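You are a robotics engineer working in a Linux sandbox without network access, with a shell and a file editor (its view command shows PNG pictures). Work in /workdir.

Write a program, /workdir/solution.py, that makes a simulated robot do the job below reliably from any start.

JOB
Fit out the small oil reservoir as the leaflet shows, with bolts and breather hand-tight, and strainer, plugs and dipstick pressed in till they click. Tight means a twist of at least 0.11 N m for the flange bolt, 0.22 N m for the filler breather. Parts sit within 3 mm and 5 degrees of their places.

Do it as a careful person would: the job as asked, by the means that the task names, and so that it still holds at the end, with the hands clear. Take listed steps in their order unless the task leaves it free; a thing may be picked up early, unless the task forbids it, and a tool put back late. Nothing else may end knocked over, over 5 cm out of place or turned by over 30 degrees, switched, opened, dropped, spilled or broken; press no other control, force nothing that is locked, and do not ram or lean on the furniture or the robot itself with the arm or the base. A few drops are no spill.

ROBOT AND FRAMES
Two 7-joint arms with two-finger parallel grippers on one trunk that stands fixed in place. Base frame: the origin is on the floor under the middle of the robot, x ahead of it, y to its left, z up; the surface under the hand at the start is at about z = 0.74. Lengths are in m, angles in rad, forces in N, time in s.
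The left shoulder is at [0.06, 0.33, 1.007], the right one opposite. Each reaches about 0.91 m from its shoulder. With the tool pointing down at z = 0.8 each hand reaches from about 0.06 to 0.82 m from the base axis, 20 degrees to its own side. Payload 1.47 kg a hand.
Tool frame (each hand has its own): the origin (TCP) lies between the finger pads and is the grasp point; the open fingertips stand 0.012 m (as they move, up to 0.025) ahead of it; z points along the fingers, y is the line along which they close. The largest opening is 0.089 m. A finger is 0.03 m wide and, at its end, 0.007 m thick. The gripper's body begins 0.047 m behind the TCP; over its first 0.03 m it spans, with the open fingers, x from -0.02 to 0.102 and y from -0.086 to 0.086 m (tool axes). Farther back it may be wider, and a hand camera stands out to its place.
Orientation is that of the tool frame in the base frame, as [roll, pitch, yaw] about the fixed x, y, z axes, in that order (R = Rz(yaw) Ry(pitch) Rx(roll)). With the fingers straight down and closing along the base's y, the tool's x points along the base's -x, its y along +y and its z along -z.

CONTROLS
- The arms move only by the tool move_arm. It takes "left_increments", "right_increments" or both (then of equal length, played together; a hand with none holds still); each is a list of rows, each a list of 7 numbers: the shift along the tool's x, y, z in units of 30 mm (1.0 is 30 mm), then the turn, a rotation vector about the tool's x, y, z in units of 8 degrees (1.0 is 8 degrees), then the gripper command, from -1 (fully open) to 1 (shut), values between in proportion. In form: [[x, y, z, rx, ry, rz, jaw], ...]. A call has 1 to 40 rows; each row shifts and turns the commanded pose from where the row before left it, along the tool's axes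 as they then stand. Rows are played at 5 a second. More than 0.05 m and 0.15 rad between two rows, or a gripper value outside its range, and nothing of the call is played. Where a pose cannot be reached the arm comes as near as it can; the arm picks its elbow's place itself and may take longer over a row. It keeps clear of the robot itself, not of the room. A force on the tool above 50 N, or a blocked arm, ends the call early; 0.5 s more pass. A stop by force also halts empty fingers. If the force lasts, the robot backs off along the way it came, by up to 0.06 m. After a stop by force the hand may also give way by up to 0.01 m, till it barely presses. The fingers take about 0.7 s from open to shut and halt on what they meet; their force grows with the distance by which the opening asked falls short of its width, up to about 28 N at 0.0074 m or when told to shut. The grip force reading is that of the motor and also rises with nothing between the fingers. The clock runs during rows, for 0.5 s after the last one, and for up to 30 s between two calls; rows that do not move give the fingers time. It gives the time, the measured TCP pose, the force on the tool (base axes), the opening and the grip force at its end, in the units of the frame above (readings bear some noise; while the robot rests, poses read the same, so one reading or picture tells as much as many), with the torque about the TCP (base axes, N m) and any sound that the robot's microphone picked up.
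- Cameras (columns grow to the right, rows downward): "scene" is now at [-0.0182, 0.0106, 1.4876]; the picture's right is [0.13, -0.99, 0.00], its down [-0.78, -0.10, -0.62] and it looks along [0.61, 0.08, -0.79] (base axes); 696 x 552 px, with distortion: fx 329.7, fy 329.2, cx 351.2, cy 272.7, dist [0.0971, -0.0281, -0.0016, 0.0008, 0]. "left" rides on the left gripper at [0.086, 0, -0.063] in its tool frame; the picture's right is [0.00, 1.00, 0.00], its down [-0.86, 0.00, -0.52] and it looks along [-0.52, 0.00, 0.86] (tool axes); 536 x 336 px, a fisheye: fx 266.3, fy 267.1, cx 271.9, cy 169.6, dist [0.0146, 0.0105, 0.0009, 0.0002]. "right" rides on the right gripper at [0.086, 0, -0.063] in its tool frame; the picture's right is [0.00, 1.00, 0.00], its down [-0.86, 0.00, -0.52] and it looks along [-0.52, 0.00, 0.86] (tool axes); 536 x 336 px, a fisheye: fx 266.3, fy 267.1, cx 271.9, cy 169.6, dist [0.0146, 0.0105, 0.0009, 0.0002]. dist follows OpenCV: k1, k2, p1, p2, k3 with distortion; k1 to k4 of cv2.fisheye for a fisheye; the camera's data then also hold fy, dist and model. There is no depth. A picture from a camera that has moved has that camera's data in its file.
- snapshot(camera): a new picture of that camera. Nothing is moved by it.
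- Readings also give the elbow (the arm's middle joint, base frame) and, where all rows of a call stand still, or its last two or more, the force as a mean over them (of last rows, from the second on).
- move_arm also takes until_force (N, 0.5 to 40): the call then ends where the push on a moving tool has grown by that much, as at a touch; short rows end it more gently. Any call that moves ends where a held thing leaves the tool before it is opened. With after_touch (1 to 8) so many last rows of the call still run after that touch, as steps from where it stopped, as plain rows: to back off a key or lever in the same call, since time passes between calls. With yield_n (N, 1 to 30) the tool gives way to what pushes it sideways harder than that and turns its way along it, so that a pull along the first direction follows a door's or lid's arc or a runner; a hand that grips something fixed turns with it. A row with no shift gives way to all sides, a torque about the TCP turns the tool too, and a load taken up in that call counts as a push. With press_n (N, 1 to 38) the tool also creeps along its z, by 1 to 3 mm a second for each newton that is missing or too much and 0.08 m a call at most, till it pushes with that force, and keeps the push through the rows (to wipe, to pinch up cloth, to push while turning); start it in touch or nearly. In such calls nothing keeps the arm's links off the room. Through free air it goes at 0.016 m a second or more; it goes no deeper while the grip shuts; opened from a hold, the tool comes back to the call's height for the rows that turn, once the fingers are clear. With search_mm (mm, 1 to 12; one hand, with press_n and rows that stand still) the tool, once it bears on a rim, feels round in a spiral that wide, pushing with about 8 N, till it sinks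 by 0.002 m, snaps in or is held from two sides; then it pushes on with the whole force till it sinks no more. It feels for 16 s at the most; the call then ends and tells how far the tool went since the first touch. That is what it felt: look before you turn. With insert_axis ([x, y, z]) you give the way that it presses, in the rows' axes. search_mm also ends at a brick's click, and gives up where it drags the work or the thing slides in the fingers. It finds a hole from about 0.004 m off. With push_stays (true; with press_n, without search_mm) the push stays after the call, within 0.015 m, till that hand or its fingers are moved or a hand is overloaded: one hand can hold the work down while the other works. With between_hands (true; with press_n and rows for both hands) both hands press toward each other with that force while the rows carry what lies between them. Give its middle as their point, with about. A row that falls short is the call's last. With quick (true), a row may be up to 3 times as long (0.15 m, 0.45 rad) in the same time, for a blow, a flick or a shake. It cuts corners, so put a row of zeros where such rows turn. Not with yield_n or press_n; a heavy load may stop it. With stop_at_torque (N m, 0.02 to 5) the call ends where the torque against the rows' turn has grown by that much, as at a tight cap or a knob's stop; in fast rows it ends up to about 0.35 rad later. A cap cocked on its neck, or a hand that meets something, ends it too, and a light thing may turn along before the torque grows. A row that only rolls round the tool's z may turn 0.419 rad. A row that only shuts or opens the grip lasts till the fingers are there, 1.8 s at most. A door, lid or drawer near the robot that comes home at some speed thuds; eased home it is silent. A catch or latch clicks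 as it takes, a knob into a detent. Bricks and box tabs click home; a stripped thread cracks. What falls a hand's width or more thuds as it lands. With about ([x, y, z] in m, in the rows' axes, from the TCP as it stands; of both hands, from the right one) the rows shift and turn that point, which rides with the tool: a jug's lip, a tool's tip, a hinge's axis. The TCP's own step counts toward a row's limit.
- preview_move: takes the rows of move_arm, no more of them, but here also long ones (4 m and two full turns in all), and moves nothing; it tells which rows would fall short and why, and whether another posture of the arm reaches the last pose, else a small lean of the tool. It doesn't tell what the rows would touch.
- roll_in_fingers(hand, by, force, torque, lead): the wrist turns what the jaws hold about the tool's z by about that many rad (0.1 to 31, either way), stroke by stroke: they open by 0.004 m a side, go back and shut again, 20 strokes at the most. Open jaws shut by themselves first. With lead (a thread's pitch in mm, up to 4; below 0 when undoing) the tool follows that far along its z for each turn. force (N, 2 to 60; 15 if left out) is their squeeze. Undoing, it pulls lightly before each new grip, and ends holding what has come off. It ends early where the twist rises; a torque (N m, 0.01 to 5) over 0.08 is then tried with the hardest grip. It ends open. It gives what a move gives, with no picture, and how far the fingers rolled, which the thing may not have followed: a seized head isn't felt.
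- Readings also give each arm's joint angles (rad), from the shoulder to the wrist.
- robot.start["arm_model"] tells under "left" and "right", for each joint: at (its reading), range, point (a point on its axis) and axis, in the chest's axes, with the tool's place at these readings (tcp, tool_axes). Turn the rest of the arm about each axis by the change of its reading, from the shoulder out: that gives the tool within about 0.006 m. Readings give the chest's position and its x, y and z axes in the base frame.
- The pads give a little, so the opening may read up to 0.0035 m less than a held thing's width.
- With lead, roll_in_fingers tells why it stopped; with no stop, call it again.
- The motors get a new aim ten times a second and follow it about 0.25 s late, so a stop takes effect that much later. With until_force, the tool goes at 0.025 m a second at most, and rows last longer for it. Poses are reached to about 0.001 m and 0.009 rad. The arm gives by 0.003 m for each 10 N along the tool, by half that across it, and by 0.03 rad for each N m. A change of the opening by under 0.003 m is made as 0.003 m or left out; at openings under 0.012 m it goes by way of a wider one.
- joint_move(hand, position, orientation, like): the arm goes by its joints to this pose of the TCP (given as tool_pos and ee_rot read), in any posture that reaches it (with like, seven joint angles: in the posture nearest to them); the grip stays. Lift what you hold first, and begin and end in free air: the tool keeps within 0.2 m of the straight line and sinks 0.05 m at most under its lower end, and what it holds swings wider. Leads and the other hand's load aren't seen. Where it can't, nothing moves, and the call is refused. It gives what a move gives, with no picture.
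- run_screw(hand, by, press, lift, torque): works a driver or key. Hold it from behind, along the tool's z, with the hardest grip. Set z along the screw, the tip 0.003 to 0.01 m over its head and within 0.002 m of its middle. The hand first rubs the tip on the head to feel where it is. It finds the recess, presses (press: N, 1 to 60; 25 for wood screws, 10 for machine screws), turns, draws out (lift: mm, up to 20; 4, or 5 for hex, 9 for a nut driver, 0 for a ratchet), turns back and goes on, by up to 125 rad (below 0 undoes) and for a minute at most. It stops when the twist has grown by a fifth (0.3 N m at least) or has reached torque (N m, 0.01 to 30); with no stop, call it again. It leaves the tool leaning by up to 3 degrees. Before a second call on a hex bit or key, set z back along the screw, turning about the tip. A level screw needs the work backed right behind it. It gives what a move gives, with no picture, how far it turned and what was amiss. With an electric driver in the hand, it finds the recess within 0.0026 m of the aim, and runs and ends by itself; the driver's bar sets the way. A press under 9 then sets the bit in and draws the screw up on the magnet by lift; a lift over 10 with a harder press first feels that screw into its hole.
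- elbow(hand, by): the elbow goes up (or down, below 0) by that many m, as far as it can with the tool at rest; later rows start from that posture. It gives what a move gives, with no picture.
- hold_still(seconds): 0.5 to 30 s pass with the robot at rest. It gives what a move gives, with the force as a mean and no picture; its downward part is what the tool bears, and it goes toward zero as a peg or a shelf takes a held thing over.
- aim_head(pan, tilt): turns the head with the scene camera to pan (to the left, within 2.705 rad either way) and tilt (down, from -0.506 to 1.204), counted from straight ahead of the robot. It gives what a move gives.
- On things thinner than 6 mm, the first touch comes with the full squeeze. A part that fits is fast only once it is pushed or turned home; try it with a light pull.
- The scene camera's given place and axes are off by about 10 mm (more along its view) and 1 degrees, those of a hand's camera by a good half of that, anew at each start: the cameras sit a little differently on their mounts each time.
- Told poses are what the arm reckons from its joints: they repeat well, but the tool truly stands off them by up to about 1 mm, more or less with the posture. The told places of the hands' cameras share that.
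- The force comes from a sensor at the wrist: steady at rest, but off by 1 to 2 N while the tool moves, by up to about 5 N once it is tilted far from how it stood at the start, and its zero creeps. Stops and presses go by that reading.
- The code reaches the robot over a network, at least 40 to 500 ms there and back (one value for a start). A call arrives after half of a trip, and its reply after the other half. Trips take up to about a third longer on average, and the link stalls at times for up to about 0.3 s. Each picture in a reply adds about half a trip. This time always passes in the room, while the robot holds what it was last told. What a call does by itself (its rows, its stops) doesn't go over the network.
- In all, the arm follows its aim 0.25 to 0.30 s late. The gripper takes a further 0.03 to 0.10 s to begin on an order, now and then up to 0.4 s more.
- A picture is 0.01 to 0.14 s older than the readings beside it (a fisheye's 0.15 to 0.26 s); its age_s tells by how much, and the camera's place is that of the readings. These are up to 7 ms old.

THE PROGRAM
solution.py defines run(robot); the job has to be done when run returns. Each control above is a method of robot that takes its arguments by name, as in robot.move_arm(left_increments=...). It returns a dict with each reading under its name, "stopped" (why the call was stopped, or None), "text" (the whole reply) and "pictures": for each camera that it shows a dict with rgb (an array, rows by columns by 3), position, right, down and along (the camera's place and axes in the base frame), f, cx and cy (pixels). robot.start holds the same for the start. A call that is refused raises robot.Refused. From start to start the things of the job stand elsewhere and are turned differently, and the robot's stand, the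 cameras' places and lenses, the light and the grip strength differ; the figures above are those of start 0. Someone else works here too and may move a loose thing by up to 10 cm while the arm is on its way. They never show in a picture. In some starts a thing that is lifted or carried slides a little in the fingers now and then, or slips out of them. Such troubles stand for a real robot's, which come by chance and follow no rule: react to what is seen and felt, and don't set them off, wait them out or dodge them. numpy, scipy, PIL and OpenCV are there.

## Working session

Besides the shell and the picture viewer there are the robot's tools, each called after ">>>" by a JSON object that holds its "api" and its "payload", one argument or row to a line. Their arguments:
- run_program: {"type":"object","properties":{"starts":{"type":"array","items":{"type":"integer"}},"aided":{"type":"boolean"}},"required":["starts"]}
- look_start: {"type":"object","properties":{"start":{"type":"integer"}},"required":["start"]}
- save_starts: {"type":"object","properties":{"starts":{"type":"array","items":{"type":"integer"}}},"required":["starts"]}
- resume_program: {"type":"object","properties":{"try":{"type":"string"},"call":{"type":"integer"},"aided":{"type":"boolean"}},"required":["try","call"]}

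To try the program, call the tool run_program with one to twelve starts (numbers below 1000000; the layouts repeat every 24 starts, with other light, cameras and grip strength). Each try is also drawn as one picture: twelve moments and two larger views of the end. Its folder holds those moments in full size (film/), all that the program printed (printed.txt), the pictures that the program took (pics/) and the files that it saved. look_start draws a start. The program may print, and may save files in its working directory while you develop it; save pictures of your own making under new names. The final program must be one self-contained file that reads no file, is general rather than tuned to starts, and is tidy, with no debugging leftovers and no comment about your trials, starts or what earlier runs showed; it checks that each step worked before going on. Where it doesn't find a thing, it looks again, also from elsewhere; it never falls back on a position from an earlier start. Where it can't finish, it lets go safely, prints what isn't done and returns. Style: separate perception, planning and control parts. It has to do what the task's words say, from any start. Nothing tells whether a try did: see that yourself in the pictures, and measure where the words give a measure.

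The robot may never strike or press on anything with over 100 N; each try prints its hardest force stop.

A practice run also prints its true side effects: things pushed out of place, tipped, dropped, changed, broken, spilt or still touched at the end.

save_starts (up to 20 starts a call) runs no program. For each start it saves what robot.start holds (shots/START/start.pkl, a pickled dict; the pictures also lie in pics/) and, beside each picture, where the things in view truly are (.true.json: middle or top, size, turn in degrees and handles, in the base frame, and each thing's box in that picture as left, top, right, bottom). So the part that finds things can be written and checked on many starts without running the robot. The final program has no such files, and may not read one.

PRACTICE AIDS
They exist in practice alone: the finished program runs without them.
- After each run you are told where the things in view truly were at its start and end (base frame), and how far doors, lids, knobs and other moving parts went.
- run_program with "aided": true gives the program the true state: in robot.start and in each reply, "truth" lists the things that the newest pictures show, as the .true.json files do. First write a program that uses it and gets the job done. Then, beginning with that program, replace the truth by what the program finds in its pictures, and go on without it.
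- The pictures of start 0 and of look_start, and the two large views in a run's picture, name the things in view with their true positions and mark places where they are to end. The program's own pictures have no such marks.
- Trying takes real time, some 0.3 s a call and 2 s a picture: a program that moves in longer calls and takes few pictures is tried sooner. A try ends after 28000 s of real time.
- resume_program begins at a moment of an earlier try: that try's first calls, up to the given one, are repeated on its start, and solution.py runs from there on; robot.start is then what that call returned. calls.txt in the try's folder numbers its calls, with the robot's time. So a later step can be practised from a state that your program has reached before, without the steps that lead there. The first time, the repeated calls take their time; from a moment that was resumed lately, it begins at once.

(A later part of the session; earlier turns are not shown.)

```bash
cd /workdir; ls -R runs/004_start2; cat runs/004_start2/calls.txt; grep -v "^left_\|^chest\|^head" runs/004_start2/printed.txt | cut -c1-700
```

```text
runs/004_start2:
calls.txt
film
film.png
pics
printed.txt
solution.py

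runs/004_start2/film:
00_0s.png
01_0s.png
02_5s.png
03_5s.png
04_5s.png
05_5s.png
06_12s.png
07_12s.png
08_12s.png
09_12s.png
10_12s.png
11_12s.png

runs/004_start2/pics:
000_left.json
000_left.png
000_right.json
000_right.png
000_scene.json
000_scene.png
002_right.json
002_right.png
1 1.1 s move_arm
2 1.3 s snapshot
3 1.6 s preview_move
4 3.0 s joint_move
5 4.2 s hold_still
6 5.5 s aim_head
7 7.0 s move_arm
8 8.3 s move_arm
9 9.4 s elbow
10 11.9 s roll_in_fingers
/workdir/runs/004_start2 ['.link', 'solution.py', 'printed.txt', 'pics'] 3.13.15 (main, Aug  5 2026, 12:25:43) [GCC 15.3.0]
['Refused', 'start']
[{'name': 'cork gasket', 'centre': [0.528, 0.241, 0.755], 'size': [0.124, 0.132, 0.003], 'yaw': -91.0, 'tilt': 0, 'foot_top_z': [0.754, 0.757]}, {'name': 'cover plate', 'centre': [0.36, 0.259, 0.753], 'size': [0.124, 0.132, 0.026], 'yaw': -179.0, 'tilt': 0, 'foot_top_z': [0.74, 0.766]}, {'name': 'filler screen', 'centre': [0.639, -0.129, 0.758], 'size': [0.031, 0.031, 0.036], 'yaw': -71.0, 'tilt': 0, 'foot_top_z': [0.74, 0.776]}, {'name': 'suction strainer', 'centre': [0.454, 0.46, 0.761], 'size': [0.042, 0.042, 0.08], 'yaw': 131.0, 'tilt': 90, 'foot_top_z': [0.74, 0.782]}, {'name': 'flange bolt', 'centre': [0.457, -0.404, 0.752], 'size': [0.021, 0.021, 0.024], 'yaw': -48.0, 'tilt': 0, 'foot
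== move ['stopped', 'text', 'clock', 'left_tool_pos', 'left_ee_rot', 'left_wrist_force', 'left_torque', 'left_finger_gap', 'left_finger_force', 'left_joint angles', 'left_elbow', 'right_tool_pos', 'right_ee_rot', 'right_wrist_force', 'right_torque', 'right_finger_gap', 'right_finger_force', 'right_joint angles', 'right_elbow', "right joints allow a turn about the tool's z of", 'chest position', 'chest axes', 'head pan, tilt', 'truth', 'pictures'] []
clock: 1.1
right_tool_pos: [0.3794, -0.0945, 1.0904]
right_ee_rot: [3.141, 0.0, 3.141]
right_wrist_force: [-0.3, -0.3, 0.1]
right_torque: [0.04, -0.04, 0.01]
right_finger_gap: 0.0887
right_finger_force: 0.1
right_joint angles: [0.82, -0.278, -0.157, 1.97, -0.044, 1.445, -2.466]
right_elbow: [0.045, -0.3579, 1.3029]
right joints allow a turn about the tool's z of: [5.76, -0.698]
1.3872272968292236
== snap ['stopped', 'text', 'taken', 'truth', 'pictures'] ['right']
taken
0.9641876220703125
== prev ['stopped', 'text', 'right hand would fall short', 'truth', 'pictures'] []
right hand would fall short: row 2 (row 2: the arm is stretched; short by 0.283 m and 0.0 rad; no clear posture reaches the last pose from here)
0.9517557621002197
== jm ['stopped', 'text', 'clock', 'left_tool_pos', 'left_ee_rot', 'left_wrist_force', 'left_torque', 'left_finger_gap', 'left_finger_force', 'left_joint angles', 'left_elbow', 'right_tool_pos', 'right_ee_rot', 'right_wrist_force', 'right_torque', 'right_finger_gap', 'right_finger_force', 'right_joint angles', 'right_elbow', 'chest position', 'chest axes', 'head pan, tilt', 'truth', 'pictures'] []
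clock: 3.0
right_tool_pos: [0.45, -0.2006, 0.9502]
right_ee_rot: [3.14, -0.002, -3.142]
right_wrist_force: [0.3, 0.5, 0.0]
right_torque: [-0.07, 0.04, 0.0]
right_finger_gap: 0.0887
right_finger_force: 0.0
right_joint angles: [0.777, -0.192, -0.435, 2.279, -0.093, 1.04, -2.745]
right_elbow: [0.0689, -0.3518, 1.3039]
1.6666581630706787
== hold ['stopped', 'text', 'clock', 'left_tool_pos', 'left_ee_rot', 'left_wrist_force', 'left_mean force', 'left_torque', 'left_finger_gap', 'left_finger_force', 'left_joint angles', 'left_elbow', 'right_tool_pos', 'right_ee_rot', 'right_wrist_force', 'right_mean force', 'right_torque', 'right_finger_gap', 'right_finger_force', 'right_joint angles', 'right_elbow', 'chest position', 'chest axes', 'head pan, tilt', 'truth', 'pictures'] []
clock: 4.2
right_tool_pos: [0.4502, -0.2001, 0.9504]
right_ee_rot: [3.141, 0.001, 3.142]
right_wrist_force: [0.0, 0.1, 0.0]
right_mean force: [0.11, 0.1, 0.1]
right_torque: [-0.02, 0.01, 0.0]
right_finger_gap: 0.0887
right_finger_force: 0.0
right_joint angles: [0.777, -0.194, -0.435, 2.279, -0.094, 1.038, -2.744]
right_elbow: [0.0691, -0.3528, 1.3041]
1.3023996353149414
== head ['stopped', 'text', 'clock', 'left_tool_pos', 'left_ee_rot', 'left_wrist_force', 'left_torque', 'left_finger_gap', 'left_finger_force', 'left_joint angles', 'left_elbow', 'right_tool_pos', 'right_ee_rot', 'right_wrist_force', 'right_torque', 'right_finger_gap', 'right_finger_force', 'right_joint angles', 'right_elbow', 'chest position', 'chest axes', 'head pan, tilt', 'truth', 'pictures'] []
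clock: 5.5
right_tool_pos: [0.4502, -0.2002, 0.9504]
right_ee_rot: [3.141, 0.001, 3.142]
right_wrist_force: [0.0, 0.0, 0.2]
right_torque: [0.0, 0.01, 0.0]
right_finger_gap: 0.0887
right_finger_force: 0.0
right_joint angles: [0.777, -0.194, -0.435, 2.279, -0.094, 1.038, -2.744]
right_elbow: [0.0691, -0.3528, 1.3041]
0.7725844383239746
== move ['stopped', 'text', 'clock', 'left_tool_pos', 'left_ee_rot', 'left_wrist_force', 'left_mean force', 'left_torque', 'left_finger_gap', 'left_finger_force', 'left_joint angles', 'left_elbow', 'right_tool_pos', 'right_ee_rot', 'right_wrist_force', 'right_mean force', 'right_torque', 'right_finger_gap', 'right_finger_force', 'right_joint angles', 'right_elbow', "right joints allow a turn about the tool's z of", 'chest position', 'chest axes', 'head pan, tilt', 'truth', 'pictures'] []
clock: 7.0
right_tool_pos: [0.4502, -0.2002, 0.9504]
right_ee_rot: [3.141, 0.001, 3.142]
right_wrist_force: [0.1, 0.0, 0.1]
right_mean force: [0.13, 0.0, 0.07]
right_torque: [0.0, 0.02, 0.01]
right_finger_gap: 0.0
right_finger_force: 22.1
right_joint angles: [0.777, -0.194, -0.435, 2.279, -0.094, 1.038, -2.744]
right_elbow: [0.0691, -0.3528, 1.3041]
right joints allow a turn about the tool's z of: [5.934, -0.349]
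1.4597766399383545
== move ['stopped', 'text', 'clock', 'left_tool_pos', 'left_ee_rot', 'left_wrist_force', 'left_mean force', 'left_torque', 'left_finger_gap', 'left_finger_force', 'left_joint angles', 'left_elbow', 'right_tool_pos', 'right_ee_rot', 'right_wrist_force', 'right_mean force', 'right_torque', 'right_finger_gap', 'right_finger_force', 'right_joint angles', 'right_elbow', "left joints allow a turn about the tool's z of", "right joints allow a turn about the tool's z of", 'chest position', 'chest axes', 'head pan, tilt', 'truth', 'pictures'] []
clock: 8.3
right_tool_pos: [0.4502, -0.2002, 0.9504]
right_ee_rot: [3.141, 0.001, 3.142]
right_wrist_force: [0.1, 0.0, 0.0]
right_mean force: [0.16, -0.02, 0.12]
right_torque: [0.0, 0.02, 0.0]
right_finger_gap: 0.045
right_finger_force: 0.1
right_joint angles: [0.777, -0.194, -0.435, 2.279, -0.094, 1.038, -2.744]
right_elbow: [0.0691, -0.3528, 1.3041]
left joints allow a turn about the tool's z of: [1.396, -5.934]
right joints allow a turn about the tool's z of: [5.934, -0.349]
1.0764410495758057
== elbow ['stopped', 'text', 'clock', 'left_tool_pos', 'left_ee_rot', 'left_wrist_force', 'left_torque', 'left_finger_gap', 'left_finger_force', 'left_joint angles', 'left_elbow', 'right_tool_pos', 'right_ee_rot', 'right_wrist_force', 'right_torque', 'right_finger_gap', 'right_finger_force', 'right_joint angles', 'right_elbow', 'right hand out of reach, approached as far as the arm can', 'chest position', 'chest axes', 'head pan, tilt', 'truth', 'pictures'] []
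clock: 9.4
right_tool_pos: [0.4502, -0.2002, 0.9504]
right_ee_rot: [3.141, 0.001, 3.142]
right_wrist_force: [0.2, 0.0, 0.2]
right_torque: [0.0, 0.03, 0.0]
right_finger_gap: 0.045
right_finger_force: 0.0
right_joint angles: [0.777, -0.194, -0.435, 2.279, -0.094, 1.038, -2.744]
right_elbow: [0.0691, -0.3528, 1.3041]
right hand out of reach, approached as far as the arm can: row 1
0.7561161518096924
== roll ['stopped', 'text', 'clock', 'left_tool_pos', 'left_ee_rot', 'left_wrist_force', 'left_mean force', 'left_torque', 'left_finger_gap', 'left_finger_force', 'left_joint angles', 'left_elbow', 'right_tool_pos', 'right_ee_rot', 'right_wrist_force', 'right_mean force', 'right_torque', 'right_finger_gap', 'right_finger_force', 'right_joint angles', 'right_elbow', 'chest position', 'chest axes', 'head pan, tilt', 'fingers rolled', 'strokes', 'truth', 'pictures'] []
clock: 11.9
right_tool_pos: [0.4502, -0.2002, 0.9504]
right_ee_rot: [3.141, 0.001, 3.142]
right_wrist_force: [0.2, 0.1, 0.1]
right_mean force: [0.14, 0.0, 0.11]
right_torque: [-0.02, 0.03, 0.0]
right_finger_gap: 0.0
right_finger_force: 20.9
right_joint angles: [0.777, -0.194, -0.435, 2.279, -0.094, 1.038, -2.744]
right_elbow: [0.0691, -0.3528, 1.3041]
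fingers rolled: 0.0
strokes: 0
stopped: the jaws are shut, and hold nothing
2.2794032096862793
```

```bash
mkdir -p /workdir/dev; cd /workdir; cat > dev/base.py <<'EOF'
import numpy as np, pickle, cv2
from scipy.spatial.transform import Rotation as Rot
DOWN=np.diag([-1.,1,-1])
def Rz(a): return Rot.from_rotvec([0,0,a]).as_matrix()
def Ry(a): return Rot.from_rotvec([0,a,0]).as_matrix()
def Rx(a): return Rot.from_rotvec([a,0,0]).as_matrix()
def tool(yaw,pitch=0,roll=0): return Rz(yaw)@DOWN@Ry(pitch)@Rx(roll)
class Kin:
    def __init__(s,m,chest):
        s.at=np.array(m['at']); s.rng=np.array(m['range']); s.pt=np.array(m['point'])+chest; s.ax=np.array(m['axis']); s.ax/=np.linalg.norm(s.ax,axis=1)[:,None]
        s.tcp=np.array(m['tcp'])+chest; s.R0=Rot.from_matrix(np.array(m['tool_axes']).T).as_matrix()
    def fk(s,q):
        R=np.eye(3); t=np.zeros(3); P=[];A=[]
        Rs=Rot.from_rotvec(s.ax*(q-s.at)[:,None]).as_matrix()
        for i in range(7):
            P.append(R@s.pt[i]+t); A.append(R@s.ax[i])
            t=t+R@(s.pt[i]-Rs[i]@s.pt[i]); R=R@Rs[i]
        return R@s.tcp+t,R@s.R0,np.array(P),np.array(A)
class Bot:
    def __init__(s,robot):
        s.r=robot; s.last=robot.start; s.jaw={'left':-1,'right':-1}; s.log=[]; s.n=0
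    def call(s,name,**k):
        s.n+=1
        r=getattr(s.r,name)(**k)
        if 'clock' in r: s.last=r
        if r.get('stopped'): print('  call',s.n,name,'stopped:',r['stopped'])
        return r
    def pose(s,h): return np.array(s.last[h+'_tool_pos']),Rot.from_euler('xyz',s.last[h+'_ee_rot']).as_matrix()
    def q(s,h): return np.array(s.last[h+'_joint angles'])
    def rows(s,h,p,R,step=0.04,turn=0.13):
        p0,R0=s.pose(h); w=Rot.from_matrix(R0.T@R).as_rotvec()
        n=int(max(1,np.ceil(np.linalg.norm(p-p0)/step),np.ceil(np.linalg.norm(w)/turn)))
        out=[]
        for i in range(n):
            Ri=R0@Rot.from_rotvec(w*i/n).as_matrix()
            out.append([*(Ri.T@(p-p0)/n/0.03),*(w/n/np.radians(8)),s.jaw[h]])
        return [[float(v) for v in r] for r in out]
    def line(s,h,p,R=None,step=0.04,**k):
        if R is None: R=s.pose(h)[1]
        rows=s.rows(h,np.array(p,float),R,step)
        for i in range(0,len(rows),40):
            r=s.call('move_arm',**{h+'_increments':rows[i:i+40]},**k)
            if r['stopped']: break
        return r
    def jm(s,h,p,R,like=None):
        k={} if like is None else {'like':[float(v) for v in like]}
        return s.call('joint_move',hand=h,position=[float(v) for v in p],orientation=[float(v) for v in Rot.from_matrix(R).as_euler('xyz')],**k)
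    def grip(s,h,gap):
        s.jaw[h]=float(np.clip(1-2*gap/0.0887,-1,1))
        return s.call('move_arm',**{h+'_increments':[[0,0,0,0,0,0,s.jaw[h]]]})
    def snap(s,h,tag=''):
        r=s.call('snapshot',camera=h)
        d=dict(pic=r['pictures'][h],cam=h,tag=tag,truth=r.get('truth'),state={k:v for k,v in s.last.items() if k not in('pictures','truth')},n=s.n)
        s.log.append(d); return d
    def save(s): pickle.dump(s.log,open('log.pkl','wb'))
    def show(s,h,tag=''):
        r=s.last; print(s.n,tag,r['clock'],r[h+'_tool_pos'],r[h+'_ee_rot'],'F',r[h+'_wrist_force'],'T',r[h+'_torque'],'gap',r[h+'_finger_gap'],r[h+'_finger_force'],'q',r[h+'_joint angles'],{k:v for k,v in r.items() if v is not None and not k.startswith(('left_','right_','chest','head','pictures','truth','text','clock')) and 'joints allow' not in k},flush=True)
CAMP=np.array([0.086,0,-0.063]); CAMD=np.array([-0.518,0,0.855])
def view(target,dist,yaw,pitch=0):
    R=tool(yaw,pitch); return np.array(target)-R@(CAMP+CAMD*dist),R
EOF
cat > dev/e1.py <<'EOF'
def run(robot):
    b=Bot(robot)
    def go(h,t,d,yaw,pitch=0,tag=''):
        p,R=view(t,d,np.radians(yaw),np.radians(pitch))
        try:
            b.jm(h,p,R)
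        except robot.Refused as e:
            print('refused',tag,e); return
        b.call('hold_still',seconds=0.5)
        b.show(h,tag); b.snap(h,tag)
    b.jm('left',[0.3,0.45,1.1],tool(-0.5))
    T=[0.535,0.0,0.865]
    for yaw,pitch,d in [(0,0,0.2),(0,31,0.2),(-50,0,0.18),(-100,0,0.18),(-180,0,0.18),(-230,0,0.18),(-180,31,0.16),(-90,31,0.15),(0,20,0.14)]:
        go('right',T,d,yaw,pitch,'tank')
    b.jm('right',[0.35,-0.25,1.05],tool(0))
    for t,tag in [([0.457,-0.404,0.752],'bolt'),([0.464,-0.487,0.752],'blue'),([0.35,-0.305,0.76],'holder')]:
        go('right',t,0.15,-90,0,tag)
        go('right',t,0.165,-90,-20,tag)
    b.jm('right',[0.45,-0.35,1.05],tool(0))
    go('right',[0.5,-0.17,0.80],0.25,-270,0,'stick')
    go('right',[0.62,-0.15,0.76],0.26,-270,20,'screen')
    b.jm('right',[0.35,-0.45,1.1],tool(0))
    go('left',[0.36,0.259,0.75],0.2,0,25,'cover')
    go('left',[0.36,0.259,0.75],0.2,-90,0,'cover')
    go('left',[0.454,0.46,0.76],0.18,-50,0,'strainer')
    go('left',[0.454,0.46,0.76],0.18,-140,0,'strainer')
    go('left',[0.454,0.46,0.76],0.18,130,0,'strainer')
    go('left',[0.528,0.241,0.755],0.2,0,25,'gasket')
    go('left',[0.528,0.241,0.755],0.2,-60,0,'gasket')
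    for y in (0.42,0.315,0.21):
        for z in (0.93,0.83):
            go('left',[0.70,y,z],0.2,5,-25,'leaflet')
    b.save()
EOF
cat dev/base.py dev/e1.py > solution.py
python3 - <<'EOF'
exec(open('/workdir/dev/base.py').read())
import json
# rough tank position from the hand camera in start 2
st=pickle.load(open('/workdir/shots/2/start.pkl','rb'))
def ray(c,uv):
    K=np.array([[c['f'],0,c['cx']],[0,c['fy'],c['cy']],[0,0,1]])
    x=cv2.fisheye.undistortPoints(np.array([[uv]],float),K,np.array(c['dist']))[0,0]
    return c['right']*x[0]+c['down']*x[1]+c['along']
a=st['pictures']['right'];b=st['pictures']['left']
for ua,ub in [((339,161),(94,172)),((261,134),(33,147)),((410,165),(157,177))]:
    da,db=ray(a,ua),ray(b,ub)
    t=np.linalg.lstsq(np.c_[da,-db],b['position']-a['position'],rcond=None)[0]
    print(a['position']+da*t[0],b['position']+db*t[1])
for pitch in (0,31,-20,-25):
    p,R=view([0,0,0],0.2,0,np.radians(pitch)); print(pitch,p,R@CAMD)
EOF
```

```text
[ 0.46630918 -0.00276939  0.87641334] [ 0.47386789 -0.00238364  0.8807841 ]
[ 0.42699995 -0.10707908  0.87808162] [ 0.43306032 -0.10695433  0.88072733]
[0.46395311 0.09922975 0.89030874] [0.47133651 0.09965642 0.8948851 ]
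0 [-0.0176  0.      0.108 ] [ 0.518  0.    -0.855]
31 [0.04053797 0.         0.10163874] [ 0.00365511  0.         -0.99966776]
-20 [-0.05347677  0.          0.09546725] [ 0.779188    0.         -0.62627076]
-25 [-0.06159379  0.          0.09044316] [ 0.83080605  0.         -0.5559769 ]
```

```bash
cd /workdir; sed -i 's/T=\[0.535,0.0,0.865\]/T=[0.47,0.0,0.88]/; s/(-180,31,0.16),(-90,31,0.15),(0,20,0.14)/(-180,31,0.17),(-90,31,0.16),(0,20,0.16)/' dev/e1.py; cat dev/base.py dev/e1.py > solution.py
```

```text
(no output)
```

>>> {"api": "run_program", "payload": {
  "starts": [2],
  "aided": true
}}

```text
start 2: the program ran to its end; ended at 125 s after 94 calls; force stops 0; side effects: none; picture: runs/005_start2/film.png
truly, at the start (base frame, m): cork gasket middle [0.528, 0.241, 0.755], turned -91.0 degrees; cover plate middle [0.36, 0.259, 0.753], turned -179.0 degrees; filler screen middle [0.639, -0.129, 0.758], turned -71.0 degrees; suction strainer middle [0.454, 0.46, 0.761], turned 131.0 degrees; flange bolt middle [0.457, -0.404, 0.752], turned -48.0 degrees; flange bolt middle [0.257, -0.332, 0.752], turned -23.0 degrees; flange bolt middle [0.341, -0.445, 0.752], turned -93.0 degrees; flange bolt middle [0.33, -0.034, 0.752], turned 80.0 degrees; filler breather middle [0.3, 0.021, 0.763], turned -172.0 degrees; blue port plug middle [0.464, -0.487, 0.752], turned -169.0 degrees; dipstick middle [0.476, -0.173, 0.808], turned -91.0 degrees; gasket rest middle [0.528, 0.241, 0.747], turned -91.0 degrees; dipstick stand middle [0.476, -0.173, 0.79], turned -91.0 degrees; bolt holder middle [0.35, -0.305, 0.751], turned -90.0 degrees; leaflet middle [0.756, 0.315, 0.873], turned -82.0 degrees
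truly, at the end (base frame, m): cork gasket middle [0.528, 0.241, 0.755], turned -91.0 degrees; cover plate middle [0.36, 0.259, 0.753], turned -179.0 degrees; filler screen middle [0.639, -0.129, 0.758], turned -71.0 degrees; suction strainer middle [0.454, 0.46, 0.761], turned 131.0 degrees; flange bolt middle [0.457, -0.404, 0.752], turned -48.0 degrees; flange bolt middle [0.257, -0.332, 0.752], turned -23.0 degrees; flange bolt middle [0.341, -0.445, 0.752], turned -93.0 degrees; flange bolt middle [0.33, -0.034, 0.752], turned 80.0 degrees; filler breather middle [0.3, 0.021, 0.763], turned -172.0 degrees; red port plug middle [0.614, -0.064, 0.752], turned -77.0 degrees; blue port plug middle [0.464, -0.487, 0.752], turned -169.0 degrees; dipstick middle [0.476, -0.173, 0.808], turned -91.0 degrees; leaflet middle [0.756, 0.315, 0.873], turned -82.0 degrees; gasket rest middle [0.528, 0.241, 0.747], turned -91.0 degrees; bolt holder middle [0.331, -0.283, 0.751], turned -81.0 degrees; dipstick stand middle [0.476, -0.173, 0.79], turned -91.0 degrees
295, 2.03, 1.031, 1.593, 1.073] {}
53 screen 71.9 [0.6201, -0.1415, 0.9265] [3.14, -0.348, -1.569] F [0.5, -0.4, 0.2] T [0.06, 0.07, -0.03] gap 0.0887 0.1 q [-1.904, -1.234, 1.573, 1.332, 0.897, 1.611, 1.443] {}
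57 cover 77.5 [0.3899, 0.2589, 0.8553] [3.138, -0.436, 3.141] F [0.1, -0.3, 0.3] T [0.05, 0.0, -0.01] gap 0.0887 0.1 q [-1.669, -1.508, 1.349, 2.154, 1.08, 2.04, 2.344] {}
60 cover 81.3 [0.36, 0.2766, 0.8578] [-3.14, 0.003, 1.571] F [0.0, -0.3, -0.1] T [0.05, -0.01, 0.0] gap 0.0887 0.0 q [-0.422, -0.475, 0.627, 2.756, 0.382, 0.819, 1.452] {}
63 strainer 84.4 [0.4493, 0.4657, 0.8513] [3.141, -0.002, 2.269] F [0.1, -0.1, -0.1] T [0.03, 0.02, 0.01] gap 0.0887 0.0 q [-0.559, -0.01, 0.223, 2.417, 0.002, 0.735, 1.932] {}
66 strainer 88.5 [0.4594, 0.4646, 0.8513] [-3.138, -0.004, 0.698] F [0.0, -0.1, -0.1] T [0.01, 0.0, 0.01] gap 0.0887 0.0 q [-0.531, 0.016, 0.206, 2.388, -0.01, 0.737, 0.382] {}
69 strainer 92.7 [0.4585, 0.4548, 0.851] [-3.141, 0.002, -0.871] F [0.0, 0.0, -0.2] T [0.0, 0.01, 0.0] gap 0.0887 0.0 q [-0.506, 0.007, 0.202, 2.4, -0.003, 0.735, -1.171] {}
72 gasket 96.7 [0.5578, 0.241, 0.8606] [3.138, -0.434, -3.138] F [-0.1, 0.2, -0.1] T [-0.03, 0.0, 0.01] gap 0.0887 0.0 q [-0.583, 0.892, 1.068, 1.491, -0.567, 1.609, -2.58] {}
75 gasket 104.5 [0.5197, 0.2569, 0.8627] [-3.142, -0.002, 2.092] F [0.1, -0.2, -0.2] T [0.03, 0.01, -0.01] gap 0.0887 0.1 q [-0.042, 0.129, 0.204, 2.21, -0.037, 0.808, 2.278] {}
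78 leaflet 109.4 [0.6383, 0.4146, 1.0202] [3.14, 0.438, -3.054] F [0.4, -0.2, -0.4] T [0.04, 0.04, 0.02] gap 0.0887 0.0 q [-2.066, -1.122, 1.293, 1.871, 1.374, 1.374, 2.327] {}
81 leaflet 112.0 [0.6384, 0.4146, 0.9208] [3.141, 0.435, -3.056] F [0.0, -0.2, -0.5] T [0.05, -0.03, 0.01] gap 0.0887 0.1 q [-2.047, -1.166, 1.485, 2.002, 1.506, 1.19, 2.241] {}
84 leaflet 114.8 [0.6386, 0.3095, 1.0204] [-3.14, 0.437, -3.056] F [0.1, -0.2, -0.5] T [0.04, -0.03, 0.02] gap 0.0887 0.0 q [-1.822, -1.075, 1.319, 1.894, 1.267, 1.262, 2.539] {}
87 leaflet 117.5 [0.6387, 0.3094, 0.9206] [-3.14, 0.437, -3.056] F [0.0, 0.0, -0.4] T [0.02, -0.01, 0.01] gap 0.0887 0.1 q [-1.813, -1.119, 1.515, 2.026, 1.414, 1.07, 2.459] {}
90 leaflet 121.3 [0.6384, 0.2055, 1.02] [-3.14, 0.437, -3.056] F [0.2, 0.0, -0.4] T [0.01, 0.01, 0.01] gap 0.0887 0.0 q [-1.787, -1.412, 1.15, 1.817, 1.491, 1.536, 2.712] {}
93 leaflet 124.7 [0.6391, 0.2052, 0.9206] [-3.14, 0.437, -3.056] F [0.1, -0.1, -0.2] T [0.01, 0.0, 0.01] gap 0.0887 0.0 q [-1.707, -1.484, 1.347, 1.957, 1.599, 1.351, 2.677] {}
```

```bash
cd /workdir; head -16 runs/005_start2/printed.txt | cut -c1-220; cat > dev/mont.py <<'EOF'
import sys,pickle,numpy as np,cv2
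def mont(ims,cols,path,scale=1):
    ims=[cv2.resize(i,None,fx=scale,fy=scale,interpolation=cv2.INTER_CUBIC) if scale!=1 else i for i in ims]
    h=max(i.shape[0] for i in ims);w=max(i.shape[1] for i in ims)
    rows=(len(ims)+cols-1)//cols
    W=np.zeros((rows*h,cols*w,3),np.uint8)
    for k,i in enumerate(ims):
        if i.ndim==2: i=np.dstack([i]*3)
        W[(k//cols)*h:(k//cols)*h+i.shape[0],(k%cols)*w:(k%cols)*w+i.shape[1]]=i
    cv2.imwrite(path,W[...,::-1])
if __name__=='__main__':
    L=pickle.load(open(sys.argv[1],'rb')); a,b=int(sys.argv[2]),int(sys.argv[3])
    mont([d['pic']['rgb'] for d in L[a:b]],int(sys.argv[4]),sys.argv[5],float(sys.argv[6]) if len(sys.argv)>6 else 1)
    print(len(L))
EOF
python3 dev/mont.py runs/005_start2/log.pkl 0 9 3 tmp/a.png 1.25;python3 dev/mont.py runs/005_start2/log.pkl 9 18 3 tmp/b.png 1.25; python3 dev/mont.py runs/005_start2/log.pkl 18 24 3 tmp/c.png 1.25; python3 dev/mont.py runs/005_start2/log.pkl 24 30 2 tmp/d.png 1.5
```

```text
3 tank 7.9 [0.4522, -0.0, 0.988] [3.141, 0.002, -3.141] F [-0.5, -0.4, 0.4] T [0.06, -0.07, 0.0] gap 0.0887 0.0 q [0.478, 0.133, 0.236, 1.826, -0.035, 1.187, -2.416] {}
6 tank 11.4 [0.5105, -0.0001, 0.9814] [3.14, -0.537, 3.141] F [-0.2, -0.2, 0.1] T [0.01, -0.03, -0.01] gap 0.0887 0.0 q [0.229, 0.894, 0.656, 0.81, -0.134, 1.965, -2.386] {}
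9 tank 15.0 [0.4653, 0.0055, 0.9711] [-3.136, -0.001, 2.269] F [-0.2, -0.3, 0.1] T [0.04, -0.03, 0.01] gap 0.0887 0.0 q [0.572, 0.19, 0.131, 1.796, -0.024, 1.162, -1.56] {}
12 tank 18.2 [0.4712, 0.0075, 0.9713] [-3.141, -0.004, 1.398] F [-0.1, -0.4, 0.0] T [0.05, -0.01, 0.0] gap 0.0887 0.1 q [0.967, 0.211, -0.307, 1.778, 0.072, 1.159, -0.761] {}
15 tank 22.2 [0.4774, -0.0003, 0.971] [-3.14, -0.003, 0.0] F [-0.3, -0.2, 0.1] T [0.02, -0.04, 0.0] gap 0.0887 0.0 q [1.031, 0.218, -0.4, 1.78, 0.093, 1.159, 0.604] {}
18 tank 25.5 [0.4745, -0.0055, 0.9706] [-3.138, -0.002, -0.869] F [0.2, -0.2, 0.0] T [0.04, 0.03, 0.0] gap 0.0887 0.0 q [1.082, 0.202, -0.456, 1.805, 0.096, 1.152, 1.464] {}
21 tank 28.8 [0.4299, -0.0005, 0.9517] [3.138, -0.543, 0.004] F [0.2, -0.6, 0.1] T [0.08, 0.02, 0.05] gap 0.0887 0.1 q [0.621, -0.096, 0.216, 2.328, -0.663, 0.637, 1.326] {}
24 tank 33.7 [0.47, -0.0405, 0.9413] [3.14, -0.543, 1.571] F [0.1, -0.3, -0.4] T [0.06, 0.01, 0.02] gap 0.0887 0.0 q [2.07, -0.599, -1.515, 2.264, -0.206, 0.642, -0.939] {}
27 tank 38.0 [0.4983, -0.0002, 0.9484] [-3.138, -0.346, 3.14] F [0.3, -0.3, 0.1] T [0.04, 0.03, -0.01] gap 0.0887 0.0 q [0.419, 0.545, 0.204, 1.342, 0.087, 1.553, -2.545] {}
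31 bolt 43.7 [0.457, -0.4122, 0.8174] [3.14, 0.0, 1.572] F [0.0, -0.6, 0.0] T [0.08, 0.01, 0.01] gap 0.0887 0.1 q [0.106, 0.051, -0.309, 2.471, 0.026, 0.62, -1.798] {}
34 bolt 46.8 [0.4573, -0.3778, 0.8255] [3.138, 0.349, 1.567] F [-0.1, -0.4, 0.1] T [0.06, -0.02, 0.0] gap 0.0887 0.2 q [0.251, 0.035, -0.236, 2.471, -0.536, 0.714, -1.127] {}
37 blue 50.1 [0.4644, -0.4952, 0.8171] [-3.141, -0.003, 1.571] F [0.1, -0.6, -0.1] T [0.09, 0.02, 0.0] gap 0.0887 0.1 q [-0.487, 0.138, 0.098, 2.354, -0.017, 0.649, -1.946] {}
40 blue 53.2 [0.4638, -0.461, 0.8255] [3.141, 0.349, 1.569] F [-0.1, -0.3, 0.1] T [0.04, -0.01, 0.0] gap 0.0887 0.0 q [-0.119, 0.072, -0.079, 2.44, -0.583, 0.644, -1.293] {}
43 holder 56.2 [0.3498, -0.3136, 0.8249] [-3.138, -0.002, 1.569] F [0.5, 0.0, 0.1] T [0.0, 0.07, 0.01] gap 0.0887 0.0 q [0.271, -0.361, -0.239, 2.852, -0.138, 0.649, -1.414] {}
46 holder 59.2 [0.3502, -0.2793, 0.8337] [-3.14, 0.349, 1.568] F [0.2, 0.2, 0.0] T [-0.03, 0.01, -0.01] gap 0.0887 0.0 q [0.145, -0.265, 0.229, 2.738, -0.363, 0.826, -0.934] {}
50 stick 68.7 [0.4997, -0.2134, 0.951] [3.136, 0.002, -1.571] F [0.3, -0.1, -0.3] T [0.0, 0.06, 0.0] gap 0.0887 0.1 q [-1.538, -1.103, 1.295, 2.03, 1.031, 1.593, 1.073] {}
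30
30
30
30
```

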